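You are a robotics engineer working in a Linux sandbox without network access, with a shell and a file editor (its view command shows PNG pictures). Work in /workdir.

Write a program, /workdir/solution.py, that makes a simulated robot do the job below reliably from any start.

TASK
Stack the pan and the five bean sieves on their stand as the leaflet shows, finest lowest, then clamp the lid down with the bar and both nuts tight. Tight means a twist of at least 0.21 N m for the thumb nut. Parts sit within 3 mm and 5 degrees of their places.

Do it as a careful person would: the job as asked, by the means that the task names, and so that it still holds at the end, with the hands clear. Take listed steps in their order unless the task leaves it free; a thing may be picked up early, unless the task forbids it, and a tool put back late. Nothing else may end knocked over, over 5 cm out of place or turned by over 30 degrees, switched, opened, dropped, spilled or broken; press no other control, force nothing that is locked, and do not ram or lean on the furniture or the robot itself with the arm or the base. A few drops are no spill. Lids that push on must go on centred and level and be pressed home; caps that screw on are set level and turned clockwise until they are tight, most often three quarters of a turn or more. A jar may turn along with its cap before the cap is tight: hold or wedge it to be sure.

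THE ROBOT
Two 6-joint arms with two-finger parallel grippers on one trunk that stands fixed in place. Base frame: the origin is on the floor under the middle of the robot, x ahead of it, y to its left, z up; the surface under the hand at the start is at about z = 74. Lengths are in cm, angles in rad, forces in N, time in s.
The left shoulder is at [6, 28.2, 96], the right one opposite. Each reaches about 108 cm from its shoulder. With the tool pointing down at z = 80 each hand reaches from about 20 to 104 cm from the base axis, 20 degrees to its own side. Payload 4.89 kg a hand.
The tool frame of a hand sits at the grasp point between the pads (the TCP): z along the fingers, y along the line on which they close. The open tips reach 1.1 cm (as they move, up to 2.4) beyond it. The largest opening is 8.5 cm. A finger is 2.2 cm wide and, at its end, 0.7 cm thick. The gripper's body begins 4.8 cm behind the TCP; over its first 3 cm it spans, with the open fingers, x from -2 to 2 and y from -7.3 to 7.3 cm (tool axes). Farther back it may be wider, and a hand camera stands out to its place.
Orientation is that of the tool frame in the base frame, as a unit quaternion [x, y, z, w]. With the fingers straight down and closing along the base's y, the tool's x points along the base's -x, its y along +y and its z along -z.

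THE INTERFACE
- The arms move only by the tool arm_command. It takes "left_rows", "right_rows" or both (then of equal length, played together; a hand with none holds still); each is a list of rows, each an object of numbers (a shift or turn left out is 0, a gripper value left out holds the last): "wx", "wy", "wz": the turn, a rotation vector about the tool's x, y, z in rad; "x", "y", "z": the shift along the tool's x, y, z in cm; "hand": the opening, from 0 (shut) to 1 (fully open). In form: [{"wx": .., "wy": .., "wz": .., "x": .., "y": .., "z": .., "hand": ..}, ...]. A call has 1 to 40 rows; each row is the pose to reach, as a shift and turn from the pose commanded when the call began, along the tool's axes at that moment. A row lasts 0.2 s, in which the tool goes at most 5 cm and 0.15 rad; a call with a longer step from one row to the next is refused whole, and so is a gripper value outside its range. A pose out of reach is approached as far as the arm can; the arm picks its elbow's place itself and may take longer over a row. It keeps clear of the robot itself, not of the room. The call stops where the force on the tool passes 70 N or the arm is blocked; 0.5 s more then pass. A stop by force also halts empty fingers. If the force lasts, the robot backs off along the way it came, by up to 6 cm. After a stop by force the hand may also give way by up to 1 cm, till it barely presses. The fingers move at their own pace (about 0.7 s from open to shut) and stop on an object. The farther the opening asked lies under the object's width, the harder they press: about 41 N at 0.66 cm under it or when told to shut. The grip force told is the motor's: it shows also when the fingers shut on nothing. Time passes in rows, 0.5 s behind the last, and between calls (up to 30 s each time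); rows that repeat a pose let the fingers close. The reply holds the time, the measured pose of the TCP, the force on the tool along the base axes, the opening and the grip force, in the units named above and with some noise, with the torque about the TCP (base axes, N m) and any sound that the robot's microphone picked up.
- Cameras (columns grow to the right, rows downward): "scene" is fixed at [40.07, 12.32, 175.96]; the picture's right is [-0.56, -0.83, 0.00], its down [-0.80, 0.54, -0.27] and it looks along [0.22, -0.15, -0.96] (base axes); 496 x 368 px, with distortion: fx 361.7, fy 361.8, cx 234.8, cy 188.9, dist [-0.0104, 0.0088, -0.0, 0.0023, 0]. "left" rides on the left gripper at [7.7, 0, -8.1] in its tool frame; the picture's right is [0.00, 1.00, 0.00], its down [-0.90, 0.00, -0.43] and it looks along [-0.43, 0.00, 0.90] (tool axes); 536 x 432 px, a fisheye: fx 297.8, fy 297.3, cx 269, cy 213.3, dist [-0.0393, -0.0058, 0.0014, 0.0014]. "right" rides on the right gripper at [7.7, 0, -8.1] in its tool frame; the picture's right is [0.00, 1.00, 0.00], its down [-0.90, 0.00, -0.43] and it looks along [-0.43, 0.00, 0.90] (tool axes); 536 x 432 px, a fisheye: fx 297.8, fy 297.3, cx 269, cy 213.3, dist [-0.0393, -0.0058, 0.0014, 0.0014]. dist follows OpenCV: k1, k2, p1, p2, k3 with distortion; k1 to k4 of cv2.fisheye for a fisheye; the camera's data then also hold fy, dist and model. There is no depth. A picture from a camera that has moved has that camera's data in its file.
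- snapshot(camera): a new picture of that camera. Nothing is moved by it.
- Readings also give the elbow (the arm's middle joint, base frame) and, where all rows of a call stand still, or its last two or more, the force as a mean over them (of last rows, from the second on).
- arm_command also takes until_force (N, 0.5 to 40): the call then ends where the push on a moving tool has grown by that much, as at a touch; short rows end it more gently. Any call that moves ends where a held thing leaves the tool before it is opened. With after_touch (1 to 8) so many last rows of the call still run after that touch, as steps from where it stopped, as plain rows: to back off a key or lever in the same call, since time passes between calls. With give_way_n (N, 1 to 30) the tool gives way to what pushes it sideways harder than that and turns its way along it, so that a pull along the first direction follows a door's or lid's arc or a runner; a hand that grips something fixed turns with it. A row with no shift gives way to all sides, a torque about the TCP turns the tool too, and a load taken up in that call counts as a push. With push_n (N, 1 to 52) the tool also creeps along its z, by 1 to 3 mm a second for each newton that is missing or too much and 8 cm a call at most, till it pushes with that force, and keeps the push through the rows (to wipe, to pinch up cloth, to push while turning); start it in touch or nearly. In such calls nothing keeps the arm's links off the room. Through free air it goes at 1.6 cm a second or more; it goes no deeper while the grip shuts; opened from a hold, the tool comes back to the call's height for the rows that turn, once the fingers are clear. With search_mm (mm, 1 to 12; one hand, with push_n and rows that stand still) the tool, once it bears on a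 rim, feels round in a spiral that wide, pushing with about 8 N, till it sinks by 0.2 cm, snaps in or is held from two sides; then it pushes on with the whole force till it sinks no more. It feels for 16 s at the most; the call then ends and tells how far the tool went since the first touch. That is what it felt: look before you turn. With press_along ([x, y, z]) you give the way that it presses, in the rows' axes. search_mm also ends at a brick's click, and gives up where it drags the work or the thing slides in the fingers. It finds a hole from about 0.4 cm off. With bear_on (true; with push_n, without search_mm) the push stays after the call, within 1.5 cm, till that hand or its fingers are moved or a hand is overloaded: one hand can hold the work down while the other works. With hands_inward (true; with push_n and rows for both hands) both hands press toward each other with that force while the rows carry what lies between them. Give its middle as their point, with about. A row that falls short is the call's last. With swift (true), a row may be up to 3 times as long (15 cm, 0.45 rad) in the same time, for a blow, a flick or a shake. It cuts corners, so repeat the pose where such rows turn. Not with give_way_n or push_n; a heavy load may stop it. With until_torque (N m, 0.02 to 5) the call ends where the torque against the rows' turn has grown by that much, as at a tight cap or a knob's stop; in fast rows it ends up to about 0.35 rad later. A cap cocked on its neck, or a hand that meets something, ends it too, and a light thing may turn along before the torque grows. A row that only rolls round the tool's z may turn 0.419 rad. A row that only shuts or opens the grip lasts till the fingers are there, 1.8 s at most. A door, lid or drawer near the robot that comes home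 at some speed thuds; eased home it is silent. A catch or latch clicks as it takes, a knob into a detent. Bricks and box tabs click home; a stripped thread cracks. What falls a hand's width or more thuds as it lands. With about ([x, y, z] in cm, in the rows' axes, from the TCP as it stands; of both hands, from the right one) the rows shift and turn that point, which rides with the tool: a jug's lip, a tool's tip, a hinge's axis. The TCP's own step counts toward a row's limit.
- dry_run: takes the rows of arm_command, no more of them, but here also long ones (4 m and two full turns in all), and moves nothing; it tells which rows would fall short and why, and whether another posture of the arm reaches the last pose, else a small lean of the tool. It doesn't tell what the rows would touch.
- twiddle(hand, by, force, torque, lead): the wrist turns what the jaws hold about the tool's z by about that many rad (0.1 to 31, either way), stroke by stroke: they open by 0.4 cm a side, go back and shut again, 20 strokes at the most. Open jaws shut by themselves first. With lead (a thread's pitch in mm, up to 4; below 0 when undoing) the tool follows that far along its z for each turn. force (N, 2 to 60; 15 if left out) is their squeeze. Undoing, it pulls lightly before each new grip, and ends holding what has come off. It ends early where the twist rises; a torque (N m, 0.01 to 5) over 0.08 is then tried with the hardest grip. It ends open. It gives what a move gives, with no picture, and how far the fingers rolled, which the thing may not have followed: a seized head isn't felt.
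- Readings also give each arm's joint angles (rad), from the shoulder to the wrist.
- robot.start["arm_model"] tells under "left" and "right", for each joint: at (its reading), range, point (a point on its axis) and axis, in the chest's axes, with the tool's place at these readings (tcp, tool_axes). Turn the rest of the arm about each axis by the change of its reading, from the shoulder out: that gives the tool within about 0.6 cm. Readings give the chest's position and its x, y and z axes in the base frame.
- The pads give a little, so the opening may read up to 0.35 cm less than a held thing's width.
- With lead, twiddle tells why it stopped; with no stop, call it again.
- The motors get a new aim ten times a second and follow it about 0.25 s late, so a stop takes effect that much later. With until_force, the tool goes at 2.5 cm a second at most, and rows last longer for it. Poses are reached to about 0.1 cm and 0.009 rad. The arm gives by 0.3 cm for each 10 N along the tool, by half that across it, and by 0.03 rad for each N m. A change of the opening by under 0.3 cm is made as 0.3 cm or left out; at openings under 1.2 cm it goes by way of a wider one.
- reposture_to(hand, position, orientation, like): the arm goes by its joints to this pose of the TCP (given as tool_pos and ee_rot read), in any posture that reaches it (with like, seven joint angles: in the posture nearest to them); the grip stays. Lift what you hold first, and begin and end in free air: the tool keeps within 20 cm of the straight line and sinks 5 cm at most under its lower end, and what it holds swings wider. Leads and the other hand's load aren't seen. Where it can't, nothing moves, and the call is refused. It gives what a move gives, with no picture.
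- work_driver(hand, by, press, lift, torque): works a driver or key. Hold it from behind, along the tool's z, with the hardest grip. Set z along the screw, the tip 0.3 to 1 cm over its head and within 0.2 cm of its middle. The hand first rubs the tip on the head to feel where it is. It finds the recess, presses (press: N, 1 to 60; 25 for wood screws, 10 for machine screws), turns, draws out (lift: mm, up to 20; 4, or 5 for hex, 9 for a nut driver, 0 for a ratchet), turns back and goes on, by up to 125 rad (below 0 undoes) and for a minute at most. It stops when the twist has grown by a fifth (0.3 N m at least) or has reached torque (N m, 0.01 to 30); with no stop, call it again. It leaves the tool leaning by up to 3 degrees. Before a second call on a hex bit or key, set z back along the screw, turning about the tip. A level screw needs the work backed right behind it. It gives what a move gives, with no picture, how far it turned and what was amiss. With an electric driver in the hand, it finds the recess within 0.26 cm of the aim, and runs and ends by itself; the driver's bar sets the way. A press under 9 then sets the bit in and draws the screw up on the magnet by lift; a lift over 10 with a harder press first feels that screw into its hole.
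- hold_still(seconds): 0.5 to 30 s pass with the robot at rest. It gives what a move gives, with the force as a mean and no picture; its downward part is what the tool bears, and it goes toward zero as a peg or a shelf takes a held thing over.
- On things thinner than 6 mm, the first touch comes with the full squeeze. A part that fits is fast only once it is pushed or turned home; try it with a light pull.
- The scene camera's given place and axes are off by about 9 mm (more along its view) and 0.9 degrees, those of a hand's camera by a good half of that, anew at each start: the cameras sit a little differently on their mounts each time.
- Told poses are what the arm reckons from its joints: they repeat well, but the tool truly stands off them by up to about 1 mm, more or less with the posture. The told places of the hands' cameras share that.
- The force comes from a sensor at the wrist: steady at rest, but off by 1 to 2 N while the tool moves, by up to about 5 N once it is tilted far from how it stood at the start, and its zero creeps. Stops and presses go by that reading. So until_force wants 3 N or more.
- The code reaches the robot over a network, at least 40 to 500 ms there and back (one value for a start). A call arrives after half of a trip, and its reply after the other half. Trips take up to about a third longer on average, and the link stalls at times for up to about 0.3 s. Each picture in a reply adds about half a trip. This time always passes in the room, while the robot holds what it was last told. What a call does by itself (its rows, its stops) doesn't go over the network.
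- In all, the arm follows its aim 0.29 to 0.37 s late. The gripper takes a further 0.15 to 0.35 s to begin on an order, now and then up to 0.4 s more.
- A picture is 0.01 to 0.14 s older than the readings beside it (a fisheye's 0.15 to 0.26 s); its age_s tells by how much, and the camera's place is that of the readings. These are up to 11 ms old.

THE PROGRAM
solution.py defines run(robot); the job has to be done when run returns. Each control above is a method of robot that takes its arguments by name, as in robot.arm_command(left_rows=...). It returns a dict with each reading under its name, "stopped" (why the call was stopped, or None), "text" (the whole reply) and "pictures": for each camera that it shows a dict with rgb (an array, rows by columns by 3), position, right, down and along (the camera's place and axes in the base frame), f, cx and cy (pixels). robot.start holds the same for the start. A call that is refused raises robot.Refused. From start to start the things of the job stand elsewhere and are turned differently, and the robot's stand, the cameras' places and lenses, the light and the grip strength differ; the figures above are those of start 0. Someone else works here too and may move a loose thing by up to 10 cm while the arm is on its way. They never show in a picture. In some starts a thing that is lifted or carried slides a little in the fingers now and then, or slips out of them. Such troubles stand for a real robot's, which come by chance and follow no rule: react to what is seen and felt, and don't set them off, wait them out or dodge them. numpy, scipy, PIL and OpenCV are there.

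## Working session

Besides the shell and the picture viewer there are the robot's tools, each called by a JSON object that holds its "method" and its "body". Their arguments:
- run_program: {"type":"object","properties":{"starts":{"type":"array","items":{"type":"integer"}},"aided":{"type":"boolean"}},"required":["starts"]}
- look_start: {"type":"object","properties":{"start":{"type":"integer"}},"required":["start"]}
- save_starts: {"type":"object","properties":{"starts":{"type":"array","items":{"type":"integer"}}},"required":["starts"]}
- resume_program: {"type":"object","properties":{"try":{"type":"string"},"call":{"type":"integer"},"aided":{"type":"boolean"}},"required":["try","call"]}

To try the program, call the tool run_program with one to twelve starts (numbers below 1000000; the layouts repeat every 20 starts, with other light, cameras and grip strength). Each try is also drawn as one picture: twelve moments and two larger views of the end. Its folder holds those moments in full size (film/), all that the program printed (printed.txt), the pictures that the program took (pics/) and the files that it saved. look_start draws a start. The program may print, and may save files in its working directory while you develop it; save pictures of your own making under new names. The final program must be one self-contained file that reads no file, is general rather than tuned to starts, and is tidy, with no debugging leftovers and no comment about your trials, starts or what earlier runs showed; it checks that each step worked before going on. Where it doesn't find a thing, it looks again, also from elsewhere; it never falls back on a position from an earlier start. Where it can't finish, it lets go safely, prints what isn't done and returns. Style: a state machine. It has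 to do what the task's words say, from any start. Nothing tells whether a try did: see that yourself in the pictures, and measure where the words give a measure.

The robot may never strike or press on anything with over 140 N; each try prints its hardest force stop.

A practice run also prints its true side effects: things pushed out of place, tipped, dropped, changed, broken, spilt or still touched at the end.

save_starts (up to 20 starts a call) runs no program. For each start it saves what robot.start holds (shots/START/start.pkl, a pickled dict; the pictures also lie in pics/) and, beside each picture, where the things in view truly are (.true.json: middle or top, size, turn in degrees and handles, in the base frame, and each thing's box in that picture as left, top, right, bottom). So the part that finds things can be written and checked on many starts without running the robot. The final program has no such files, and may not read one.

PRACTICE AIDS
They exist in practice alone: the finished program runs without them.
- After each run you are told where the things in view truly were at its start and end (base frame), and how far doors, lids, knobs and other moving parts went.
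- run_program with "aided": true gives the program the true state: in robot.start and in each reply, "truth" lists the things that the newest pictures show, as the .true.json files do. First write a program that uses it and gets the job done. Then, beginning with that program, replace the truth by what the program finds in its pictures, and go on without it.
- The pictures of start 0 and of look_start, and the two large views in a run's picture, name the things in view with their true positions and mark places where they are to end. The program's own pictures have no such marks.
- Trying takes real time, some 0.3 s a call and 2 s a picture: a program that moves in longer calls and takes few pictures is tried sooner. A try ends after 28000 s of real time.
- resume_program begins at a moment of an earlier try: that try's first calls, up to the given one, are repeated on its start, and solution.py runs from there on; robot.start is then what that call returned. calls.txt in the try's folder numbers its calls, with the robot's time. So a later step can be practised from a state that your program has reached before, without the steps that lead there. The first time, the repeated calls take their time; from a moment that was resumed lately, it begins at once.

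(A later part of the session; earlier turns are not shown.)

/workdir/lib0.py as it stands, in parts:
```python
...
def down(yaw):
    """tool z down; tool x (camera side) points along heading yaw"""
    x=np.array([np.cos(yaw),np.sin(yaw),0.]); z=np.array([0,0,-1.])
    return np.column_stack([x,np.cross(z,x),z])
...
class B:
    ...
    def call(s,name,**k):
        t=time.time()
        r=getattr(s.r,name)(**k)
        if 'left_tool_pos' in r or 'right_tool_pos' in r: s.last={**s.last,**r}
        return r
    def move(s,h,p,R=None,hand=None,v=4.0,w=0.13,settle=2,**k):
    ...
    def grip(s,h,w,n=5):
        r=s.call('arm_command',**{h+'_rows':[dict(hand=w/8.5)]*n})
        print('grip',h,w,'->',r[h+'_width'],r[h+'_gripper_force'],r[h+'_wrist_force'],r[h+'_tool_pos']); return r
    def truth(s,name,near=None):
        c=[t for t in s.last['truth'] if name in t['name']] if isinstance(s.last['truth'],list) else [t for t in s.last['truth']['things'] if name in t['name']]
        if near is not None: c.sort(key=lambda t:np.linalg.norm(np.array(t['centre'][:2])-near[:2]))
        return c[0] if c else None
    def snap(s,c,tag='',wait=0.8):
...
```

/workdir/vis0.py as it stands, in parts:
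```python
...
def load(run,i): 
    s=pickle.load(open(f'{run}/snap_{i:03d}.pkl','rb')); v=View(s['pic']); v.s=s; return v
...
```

View /workdir/v/a.png

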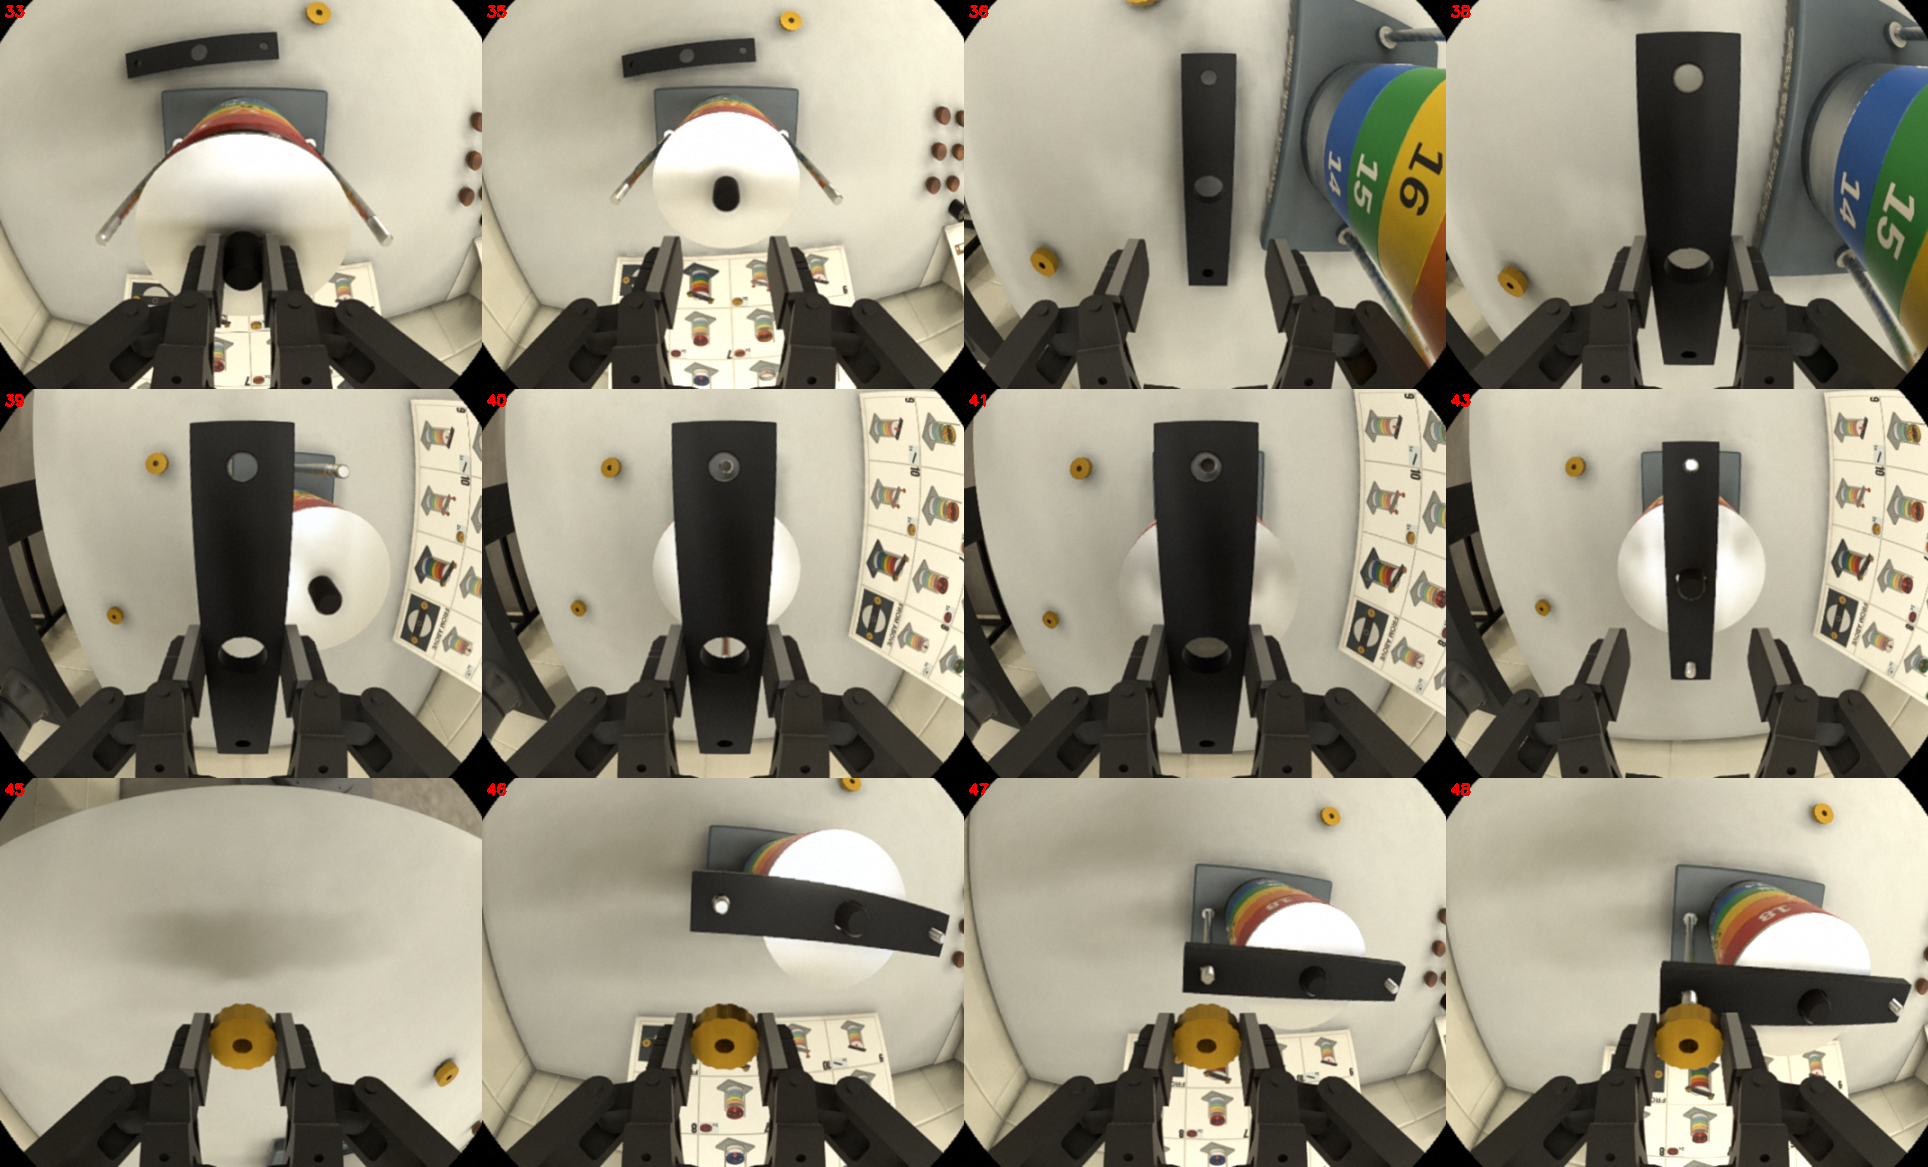

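View /workdir/v/b.png

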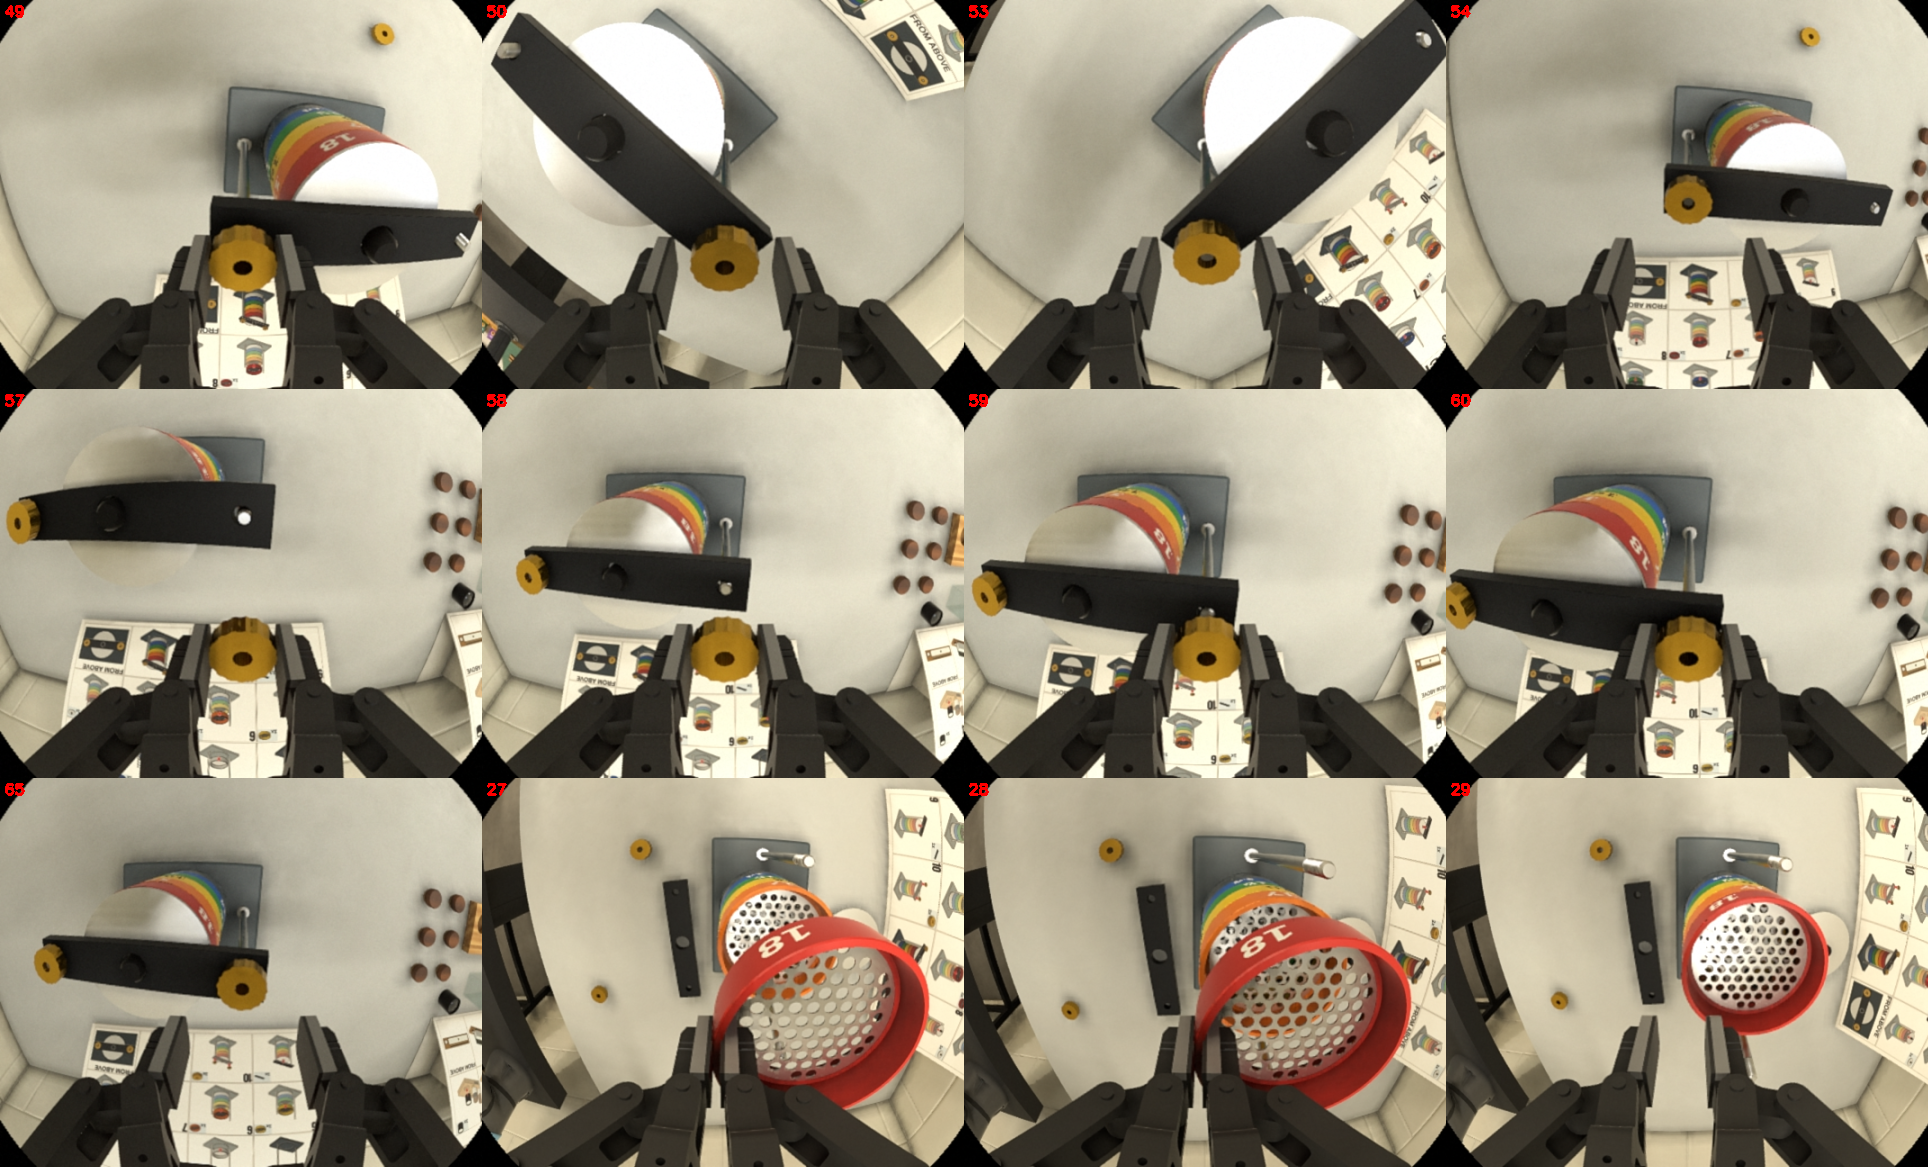

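```bash
cd /workdir; python3 - <<'E'
import os,pickle
t0=None
for i in [0,5,10,15,20,25,30,36,44,49,50,51,52,53,60,61,62,65]:
    f='runs/005_start0/snap_%03d.pkl'%i; t=os.path.getmtime(f); t0=t0 or t
    print(i,round(t-t0),pickle.load(open(f,'rb'))['read']['clock'],end=' | ')
E
sed -n 195,217p runs/005_start0/calls.txt | tr '\n' ';'
cat lib0.py > solution.py; cat >> solution.py <<'E'
def run(robot):
    b=B(robot); pi=np.pi; h='right'
    yaw=np.radians(86); uu=np.array([np.cos(yaw),np.sin(yaw),0]); s=np.array([69,-9,0.])
    def st(tag,r):
        print(tag,r['clock'],r['right_tool_pos'],'F',r.get('right_mean force',r['right_wrist_force']),'T',r['right_torque'],'w',r['right_width'],r['right_gripper_force'],'q',r['right_joint angles'][6],r['stopped'])
    def roll(a,hand=None,step=0.4,dz=0,pre=0,**k):
        n=int(np.ceil(abs(a)/step)); rows=[dict(wz=a*i/n,z=dz*i/n) for i in range(1,n+1)]
        if hand is not None:
            rows=[dict() for _ in range(pre)]+rows
            for r in rows: r['hand']=hand/8.5
        r=b.call('arm_command',right_rows=rows,**k); st('roll %.2f'%a,r); return r
    def tr(t):
        b.snap(h,'x',0.5); print([(x['centre'],x['yaw'],x['tilt'],x['foot_top_z']) for x in (b.truth('nut',t),b.truth('bar'),b.truth('stand'))])
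    st('start',b.call('hold_still',seconds=0.5))
    def rundown(t,n):
        b.move(h,t+[0,0,100.5],down(pi))
        q=b.last['right_joint angles'][6]
        roll(-2.8-q)
        r=b.move(h,t+[0,0,97.5],v=0.3,until_force=5); st('down',r)
        for i in range(n):
            q=b.last['right_joint angles'][6]
            r=roll(2.8-q,hand=2.6,pre=0 if i==0 else 3,dz=0.11,until_torque=0.08)
            if i in(0,):
                r=b.call('arm_command',right_rows=[dict(z=-.1),dict(z=-.2),dict(z=-.2),dict(z=-.2)]); st('pull',r)
                r=b.call('arm_command',right_rows=[dict(z=.1),dict(z=.2),dict(z=.2),dict(z=.2)]); st('back',r)
            if i in (0,2,n-1) or r['stopped']: tr(t)
            if r['stopped']: break
            q=b.last['right_joint angles'][6]
            roll(-2.8-q,hand=4,pre=4)
    t=s-7.6*uu
    rundown(t,5)
    b.move(h,t+[0,0,104]); roll(2.8)
    g=np.r_[53.2,0.8,76.8]; t2=s+7.6*uu
    b.move(h,g+[0,0,28],down(pi),hand=5/8.5); b.move(h,g+[0,0,8]); b.move(h,g,v=2); b.grip(h,0); b.move(h,g+[0,0,28]); b.move(h,t2+[0,0,104],down(pi))
    rundown(t2,8)
    for i in range(8):
        r=roll(0.08,hand=0,pre=3 if i==0 else 0); 
        if abs(r['right_torque'][2])>0.3: break
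    tr(t2)
    b.grip(h,4); b.move(h,t2+[0,0,103]); q=b.last['right_joint angles'][6]; roll(-q); b.move(h,t+[0,0,103]); roll(-2.8); b.move(h,t+[0,0,98.1]); b.grip(h,0); tr(t)
    r=roll(5.5,step=0.2,dz=0.1,until_torque=0.08); tr(t)
    for i in range(8):
        r=roll(0.08,hand=0,pre=3 if i==0 else 0); 
        if abs(r['right_torque'][2])>0.3: break
    tr(t)
    r=b.call('twiddle',hand=h,by=1,force=40,torque=0.3,lead=1.25); print(r['text']); tr(t)
    b.move(h,t+[0,0,104]); tr(t2)
E
```

```text
0 0 11.6 | 5 63 58.0 | 10 129 104.8 | 15 196 151.7 | 20 257 193.3 | 25 324 238.8 | 30 389 283.5 | 36 450 322.9 | 44 525 367.0 | 49 564 394.8 | 50 689 465.0 | 51 873 534.1 | 52 1079 599.0 | 53 1115 613.7 | 60 1183 657.1 | 61 1442 728.0 | 62 1648 796.7 | 65 1812 840.9 | 195 362.7 s arm_command;196 365.5 s arm_command;197 367.0 s hold_still;198 367.1 s snapshot;199 369.7 s arm_command;200 372.1 s arm_command;201 373.7 s arm_command;202 375.1 s hold_still;203 375.2 s snapshot;204 378.3 s arm_command;205 382.1 s arm_command;206 383.5 s hold_still;207 383.6 s snapshot;208 385.5 s arm_command;209 386.9 s hold_still;210 387.0 s snapshot;211 388.7 s arm_command;212 390.1 s hold_still;213 390.3 s snapshot;214 393.3 s arm_command;215 394.8 s hold_still;216 394.9 s snapshot;217 463.6 s twiddle;
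```

{"method": "resume_program", "body": {"try": "runs/005_start0", "call": 212, "aided": true}}

```text
start 0: the program ran to its end; ended at 655 s after 95 calls; force stops 0; side effects: none; picture: runs/006_start0/film.png
truly, at the start (base frame, cm): sieve stand middle [69.0, -9.0, 85.1], turned -94.0 degrees; silver catch pan middle [68.4, -28.6, 75.8], turned -66.0 degrees; blue sieve middle [71.1, 17.8, 75.8], turned -76.0 degrees; green sieve middle [67.2, -45.9, 75.8], turned 7.0 degrees; yellow sieve middle [85.7, 20.8, 75.8], turned 83.0 degrees; orange sieve middle [83.5, 1.5, 75.8], turned -90.0 degrees; red sieve middle [55.0, 14.6, 75.8], turned 119.0 degrees; sieve lid middle [83.5, -14.5, 75.7], turned 90.0 degrees; black clamp bar middle [57.6, -13.5, 74.6], turned -89.0 degrees; thumb nut middle [53.2, 0.8, 74.8], turned -151.0 degrees; thumb nut middle [41.5, -21.6, 74.8], turned 88.0 degrees; cork stopper middle [65.5, 30.0, 75.1], turned 90.0 degrees; cork stopper middle [65.5, 36.8, 75.1], turned 90.0 degrees; cork stopper middle [72.3, 30.0, 75.1], turned 90.0 degrees; cork stopper middle [72.3, 36.8, 75.1], turned 90.0 degrees; cork stopper middle [79.1, 30.0, 75.1], turned 90.0 degrees
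truly, at the end (base frame, cm): sieve stand middle [69.0, -9.0, 85.1], turned -94.0 degrees; silver catch pan middle [68.9, -9.0, 77.8], turned -70.0 degrees; blue sieve middle [68.9, -9.0, 80.6], turned -80.0 degrees; green sieve middle [68.9, -9.0, 83.4], turned 2.0 degrees; yellow sieve middle [68.9, -9.0, 86.2], turned 78.0 degrees; orange sieve middle [68.9, -9.0, 89.0], turned -4.0 degrees; red sieve middle [69.0, -9.0, 91.8], turned 116.0 degrees; sieve lid middle [69.0, -9.0, 94.5], turned 41.0 degrees; black clamp bar middle [69.0, -9.1, 94.6], turned -94.0 degrees; thumb nut middle [69.5, -1.4, 96.1], turned -48.0 degrees; thumb nut middle [68.5, -16.6, 96.0], turned 51.0 degrees; cork stopper middle [65.5, 36.8, 75.1], turned 90.0 degrees; cork stopper middle [65.5, 30.0, 75.1], turned 90.0 degrees; sieve leaflet middle [99.9, -10.0, 87.3], turned -90.0 degrees; cork stopper middle [72.3, 36.8, 75.1], turned 90.0 degrees; cork stopper middle [72.3, 30.0, 75.1], turned 90.0 degrees
 ([69.0, -9.0, 85.1], -94.0, 0, [74.0, 96.3])]
roll 5.50 616.0 [68.45, -16.62, 98.0] F [-1.4, -2.9, 0.5] T [0.02, -0.02, 0.04] w 3.0 40.8 q 2.496 None
snap 8 x
[([68.5, -16.6, 96.1], 140.0, 0, [95.3, 96.9]), ([69.0, -9.1, 94.6], -94.0, 0, [94.0, 95.2]), ([69.0, -9.0, 85.1], -94.0, 0, [74.0, 96.3])]
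roll 0.08 618.9 [68.45, -16.61, 98.0] F [-1.7, -3.1, 0.6] T [0.05, -0.04, 0.04] w 3.0 41.1 q 2.58 None
roll 0.08 619.9 [68.45, -16.61, 98.0] F [-1.9, -3.3, 0.5] T [0.06, -0.04, 0.03] w 3.0 40.6 q 2.66 None
roll 0.08 620.9 [68.45, -16.61, 98.0] F [-2.0, -3.2, 0.7] T [0.04, -0.03, 0.03] w 3.0 40.7 q 2.738 None
roll 0.08 622.1 [68.45, -16.6, 98.0] F [-1.9, -3.4, 0.8] T [0.05, -0.03, 0.03] w 3.0 41.1 q 2.82 None
roll 0.08 623.1 [68.45, -16.6, 97.99] F [-2.0, -3.3, 0.3] T [0.05, -0.02, 0.04] w 3.0 40.9 q 2.897 None
roll 0.08 624.1 [68.45, -16.6, 97.99] F [-1.9, -3.5, 0.5] T [0.07, 0.0, 0.04] w 3.0 41.6 q 2.978 None
roll 0.08 625.1 [68.45, -16.6, 97.99] F [-2.2, -3.4, 0.4] T [0.06, -0.03, 0.04] w 3.0 41.1 q 3.06 None
roll 0.08 626.1 [68.45, -16.6, 97.99] F [-2.7, 0.4, 0.3] T [0.01, -0.03, 0.03] w 3.0 40.5 q 3.063 None
snap 9 x
[([68.5, -16.6, 96.1], 108.0, 0, [95.3, 96.9]), ([69.0, -9.1, 94.6], -94.0, 0, [94.0, 95.2]), ([69.0, -9.0, 85.1], -94.0, 0, [74.0, 96.3])]
clock: 650.2
left_tool_pos: [50.27, 42.03, 107.92]
left_ee_rot: [0.004, 1.0, -0.002, 0.001]
left_wrist_force: [0.7, -0.5, 1.3]
left_mean force: [0.49, -0.54, 1.37]
left_torque: [0.09, 0.09, -0.03]
left_width: 2.21
left_gripper_force: 0.1
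left_joint angles: [-0.311, -0.155, 0.0, 1.876, 1.719, 1.567, -0.319]
left_elbow: [-0.11, 39.29, 137.99]
right_tool_pos: [68.57, -16.61, 98.02]
right_ee_rot: [0.776, 0.631, 0.002, -0.001]
right_wrist_force: [0.0, -0.6, 0.2]
right_mean force: [-0.55, -0.23, 0.21]
right_torque: [0.08, 0.0, 0.0]
right_width: 4.48
right_gripper_force: 0.1
right_joint angles: [0.185, 0.457, 0.0, 1.424, 1.885, 1.566, 1.962]
right_elbow: [24.29, -37.9, 134.13]
chest position: [-0.01, 0.0, 96.0]
chest axes: [[1.0, 0.0, 0.0], [0.0, 1.0, 0.0], [0.0, 0.0, 1.0]]
fingers rolled: 0.995
strokes: 2
snap 10 x
[([68.5, -16.6, 96.0], 51.0, 0, [95.2, 96.8]), ([69.0, -9.1, 94.6], -94.0, 0, [94.0, 95.2]), ([69.0, -9.0, 85.1], -94.0, 0, [74.0, 96.3])]
move right [ 68.47 -16.58 104.  ] -> [ 68.42 -16.55 103.94] rot err 0.000 None F [-0.1, -0.2, -0.3] w 4.48 [] t 653.3
snap 11 x
[([69.5, -1.4, 96.1], -48.0, 0, [95.3, 96.9]), ([69.0, -9.1, 94.6], -94.0, 0, [94.0, 95.2]), ([69.0, -9.0, 85.1], -94.0, 0, [74.0, 96.3])]
```

```bash
cd /workdir; grep -v "^left_\|^chest\|elbow\|joint\|_rot\|^snap\|^move" runs/006_start0/printed.txt | cut -c1-200 | sed 's/, (\[69.0, -9.0, 85.1\], -94.0, 0, \[74.0, 96.3\])//' | head -90
```

```text
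start 391.3 [68.48, -16.58, 100.56] F [-0.07, -0.34, -0.14] T [0.06, -0.01, 0.02] w 3.0 40.7 q 0.185 None
roll -2.99 395.3 [68.49, -16.57, 100.5] F [0.1, -0.6, -0.6] T [0.1, -0.01, 0.0] w 3.0 40.9 q -2.796 None
down 398.2 [68.48, -16.59, 98.79] F [-0.4, 0.0, 0.3] T [0.15, -0.15, 0.02] w 3.0 41.1 q -2.796 stopped in row 11 (right hand): the force on the tool changed by as much as was asked; the commanded pose
roll 5.60 403.3 [68.49, -16.57, 98.7] F [-0.1, -0.4, -0.1] T [-0.07, -0.13, 0.02] w 3.0 22.0 q 2.791 None
pull 404.9 [68.5, -16.57, 98.7] F [-0.12, -0.28, -5.19] T [-0.04, -0.11, 0.0] w 3.0 21.7 q 2.791 None
back 406.5 [68.5, -16.57, 98.7] F [-0.91, -0.47, -1.22] T [-0.01, -0.09, 0.0] w 3.0 21.8 q 2.791 None
[([68.5, -16.6, 96.6], -61.0, 0, [95.8, 97.4]), ([69.0, -9.1, 94.6], -94.0, 0, [94.0, 95.2])]
roll -5.59 412.7 [68.48, -16.58, 98.73] F [0.0, -0.4, 0.2] T [0.06, -0.01, 0.03] w 4.03 0.1 q -2.798 None
roll 5.60 418.4 [68.48, -16.58, 98.57] F [-0.1, -0.3, 0.1] T [0.1, -0.04, 0.04] w 2.97 19.0 q 2.805 None
roll -5.61 423.6 [68.46, -16.6, 98.6] F [-0.4, -0.4, 0.1] T [0.05, -0.07, 0.0] w 4.0 0.0 q -2.803 None
roll 5.60 429.6 [68.47, -16.57, 98.54] F [-0.2, -0.1, 2.7] T [0.05, -0.08, 0.04] w 2.91 19.5 q 2.805 None
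[([68.5, -16.6, 96.4], 17.0, 0, [95.6, 97.2]), ([69.0, -9.1, 94.6], -94.0, 0, [94.0, 95.2])]
roll -5.61 435.9 [68.47, -16.57, 98.49] F [-0.2, -0.5, 0.2] T [0.07, -0.05, 0.01] w 4.03 0.0 q -2.806 None
roll 5.61 441.9 [68.46, -16.56, 98.36] F [-0.5, -0.3, 0.1] T [0.06, -0.06, 0.05] w 3.0 19.4 q 2.801 None
roll -5.60 446.9 [68.47, -16.57, 98.34] F [-0.2, -0.6, 0.0] T [0.11, -0.04, 0.01] w 4.0 0.1 q -2.798 None
roll 5.60 453.2 [68.47, -16.59, 98.29] F [-0.6, -0.6, 0.5] T [0.1, -0.04, 0.03] w 3.0 18.8 q 2.796 None
[([68.5, -16.6, 96.2], 95.0, 0, [95.4, 97.0]), ([69.0, -9.1, 94.6], -94.0, 0, [94.0, 95.2])]
roll -5.60 459.3 [68.49, -16.58, 98.3] F [-0.5, -0.6, 0.1] T [0.08, -0.08, 0.01] w 4.0 0.0 q -2.803 None
roll 2.80 463.4 [68.44, -16.57, 103.95] F [0.0, -0.3, -0.2] T [0.05, -0.01, -0.01] w 4.0 0.0 q 0.002 None
grip right 0 -> 3.0 41.3 [-0.1, -0.4, 0.8] [53.18, 0.7, 76.85]
roll -3.19 484.2 [69.49, -1.42, 100.54] F [0.2, -0.7, -0.6] T [0.08, -0.01, 0.0] w 3.0 40.7 q -2.796 None
down 487.0 [69.51, -1.43, 99.12] F [0.1, -0.5, 1.0] T [0.08, -0.02, 0.02] w 3.0 40.8 q -2.796 stopped in row 11 (right hand): the force on the tool changed by as much as was asked; the commanded pose 
roll 5.60 490.7 [69.54, -1.42, 99.1] F [1.4, 2.3, 2.1] T [0.15, -0.06, 0.0] w 3.0 21.7 q 2.789 None
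pull 492.3 [69.51, -1.43, 99.21] F [-0.08, -0.28, -0.6] T [0.05, -0.02, 0.0] w 3.0 21.4 q 2.791 None
back 493.9 [69.52, -1.44, 99.13] F [-0.34, -0.55, 2.27] T [0.05, 0.01, 0.0] w 3.0 21.6 q 2.791 None
[([69.4, -1.5, 97.1], 71.0, 1, [96.2, 97.9]), ([69.0, -9.1, 94.6], -94.0, 0, [94.0, 95.2])]
roll -5.59 499.9 [69.52, -1.42, 99.03] F [0.0, -0.1, 0.1] T [0.0, -0.02, 0.01] w 4.03 0.0 q -2.8 None
roll 5.60 504.7 [69.55, -1.47, 99.04] F [-0.2, -0.5, 4.9] T [0.05, 0.02, 0.0] w 2.88 19.7 q 2.808 None
roll -5.61 510.4 [69.56, -1.43, 98.92] F [0.0, -0.8, 0.0] T [0.12, -0.01, 0.0] w 4.03 0.0 q -2.801 None
roll 5.60 518.1 [69.59, -1.4, 98.84] F [2.6, 2.1, 0.1] T [0.11, -0.03, 0.01] w 2.91 18.7 q 2.798 None
[([69.5, -1.4, 96.6], 151.0, 0, [95.8, 97.4]), ([69.0, -9.1, 94.6], -94.0, 0, [94.0, 95.2])]
roll -5.60 524.2 [69.54, -1.45, 98.83] F [-0.3, -0.4, 0.0] T [0.07, -0.05, -0.01] w 4.0 0.0 q -2.798 None
roll 5.60 531.2 [69.5, -1.43, 98.71] F [-0.4, 0.1, 0.4] T [0.05, 0.02, 0.04] w 3.0 19.5 q 2.798 None
roll -5.60 536.0 [69.5, -1.44, 98.67] F [-0.1, -0.3, 0.2] T [0.08, -0.01, -0.01] w 4.03 0.1 q -2.798 None
roll 5.60 542.3 [69.54, -1.42, 98.57] F [-0.1, -0.4, 0.1] T [0.05, -0.02, 0.02] w 2.97 19.6 q 2.8 None
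roll -5.60 547.5 [69.49, -1.47, 98.57] F [-0.1, -0.3, -0.1] T [0.03, -0.02, 0.03] w 4.0 0.0 q -2.801 None
roll 5.60 552.3 [69.53, -1.44, 98.5] F [-0.4, 0.6, 0.7] T [0.01, -0.01, 0.03] w 2.91 19.7 q 2.798 None
roll -5.60 557.1 [69.5, -1.47, 98.46] F [0.0, -0.4, 0.1] T [0.08, 0.0, -0.01] w 4.03 0.1 q -2.798 None
roll 5.60 564.3 [69.52, -1.44, 98.36] F [-0.3, -0.3, 0.1] T [0.09, 0.01, 0.04] w 3.0 19.1 q 2.8 None
roll -5.60 569.2 [69.51, -1.45, 98.33] F [0.1, -0.2, 0.1] T [0.03, 0.0, 0.0] w 4.03 0.0 q -2.8 None
roll 5.60 575.0 [69.49, -1.43, 98.24] F [-0.9, 0.4, -0.1] T [0.06, -0.01, 0.02] w 2.97 19.1 q 2.801 None
[([69.5, -1.4, 96.1], -11.0, 0, [95.3, 96.9]), ([69.0, -9.1, 94.6], -94.0, 0, [94.0, 95.2])]
roll -5.60 581.2 [69.49, -1.43, 98.26] F [0.1, -0.6, 0.1] T [0.08, -0.01, 0.0] w 4.0 0.1 q -2.805 None
roll 0.08 583.5 [69.48, -1.39, 98.25] F [0.0, -0.1, 0.0] T [0.05, -0.01, 0.03] w 2.88 40.7 q -2.724 None
roll 0.08 584.4 [69.48, -1.38, 98.25] F [0.2, -0.3, -0.2] T [0.07, -0.01, 0.03] w 2.88 40.9 q -2.646 None
roll 0.08 585.5 [69.48, -1.38, 98.25] F [-2.4, 1.0, 0.1] T [0.02, -0.03, 0.03] w 2.88 40.4 q -2.564 None
roll 0.08 586.6 [69.5, -1.38, 98.25] F [-0.8, 2.9, 0.2] T [0.01, -0.02, 0.04] w 2.88 40.9 q -2.485 None
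roll 0.08 587.5 [69.51, -1.38, 98.25] F [-2.2, 0.4, 0.5] T [0.08, 0.02, 0.02] w 2.88 40.9 q -2.407 None
roll 0.08 588.5 [69.51, -1.38, 98.25] F [0.0, 3.6, 0.1] T [0.03, 0.0, 0.04] w 2.88 40.8 q -2.327 None
roll 0.08 589.5 [69.51, -1.37, 98.25] F [0.0, 3.5, 0.1] T [0.04, 0.01, 0.04] w 2.88 40.5 q -2.243 None
roll 0.08 590.5 [69.52, -1.37, 98.25] F [-0.4, 4.1, 0.1] T [-0.02, 0.05, 0.02] w 2.88 40.6 q -2.162 None
[([69.5, -1.4, 96.1], -48.0, 0, [95.3, 96.9]), ([69.0, -9.1, 94.6], -94.0, 0, [94.0, 95.2])]
grip right 4 -> 4.03 0.0 [0.2, -0.1, -0.1] [69.53, -1.36, 98.25]
roll 2.16 598.1 [69.5, -1.5, 102.96] F [-0.1, -0.3, -0.2] T [0.03, -0.03, 0.0] w 4.03 0.0 q -0.003 None
roll -2.80 602.8 [68.47, -16.61, 103.11] F [0.0, -0.2, 0.0] T [0.04, -0.01, 0.0] w 4.03 0.1 q -3.0 None
grip right 0 -> 3.0 41.2 [0.2, -1.4, 0.4] [68.42, -16.58, 98.11]
[([68.5, -16.6, 96.2], 95.0, 0, [95.4, 97.0]), ([69.0, -9.1, 94.6], -94.0, 0, [94.0, 95.2])]
roll 5.50 616.0 [68.45, -16.62, 98.0] F [-1.4, -2.9, 0.5] T [0.02, -0.02, 0.04] w 3.0 40.8 q 2.496 None
[([68.5, -16.6, 96.1], 140.0, 0, [95.3, 96.9]), ([69.0, -9.1, 94.6], -94.0, 0, [94.0, 95.2])]
roll 0.08 618.9 [68.45, -16.61, 98.0] F [-1.7, -3.1, 0.6] T [0.05, -0.04, 0.04] w 3.0 41.1 q 2.58 None
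roll 0.08 619.9 [68.45, -16.61, 98.0] F [-1.9, -3.3, 0.5] T [0.06, -0.04, 0.03] w 3.0 40.6 q 2.66 None
roll 0.08 620.9 [68.45, -16.61, 98.0] F [-2.0, -3.2, 0.7] T [0.04, -0.03, 0.03] w 3.0 40.7 q 2.738 None
roll 0.08 622.1 [68.45, -16.6, 98.0] F [-1.9, -3.4, 0.8] T [0.05, -0.03, 0.03] w 3.0 41.1 q 2.82 None
roll 0.08 623.1 [68.45, -16.6, 97.99] F [-2.0, -3.3, 0.3] T [0.05, -0.02, 0.04] w 3.0 40.9 q 2.897 None
roll 0.08 624.1 [68.45, -16.6, 97.99] F [-1.9, -3.5, 0.5] T [0.07, 0.0, 0.04] w 3.0 41.6 q 2.978 None
roll 0.08 625.1 [68.45, -16.6, 97.99] F [-2.2, -3.4, 0.4] T [0.06, -0.03, 0.04] w 3.0 41.1 q 3.06 None
roll 0.08 626.1 [68.45, -16.6, 97.99] F [-2.7, 0.4, 0.3] T [0.01, -0.03, 0.03] w 3.0 40.5 q 3.063 None
[([68.5, -16.6, 96.1], 108.0, 0, [95.3, 96.9]), ([69.0, -9.1, 94.6], -94.0, 0, [94.0, 95.2])]
clock: 650.2
right_tool_pos: [68.57, -16.61, 98.02]
right_wrist_force: [0.0, -0.6, 0.2]
right_mean force: [-0.55, -0.23, 0.21]
right_torque: [0.08, 0.0, 0.0]
right_width: 4.48
right_gripper_force: 0.1
fingers rolled: 0.995
strokes: 2
[([68.5, -16.6, 96.0], 51.0, 0, [95.2, 96.8]), ([69.0, -9.1, 94.6], -94.0, 0, [94.0, 95.2])]
[([69.5, -1.4, 96.1], -48.0, 0, [95.3, 96.9]), ([69.0, -9.1, 94.6], -94.0, 0, [94.0, 95.2])]
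```

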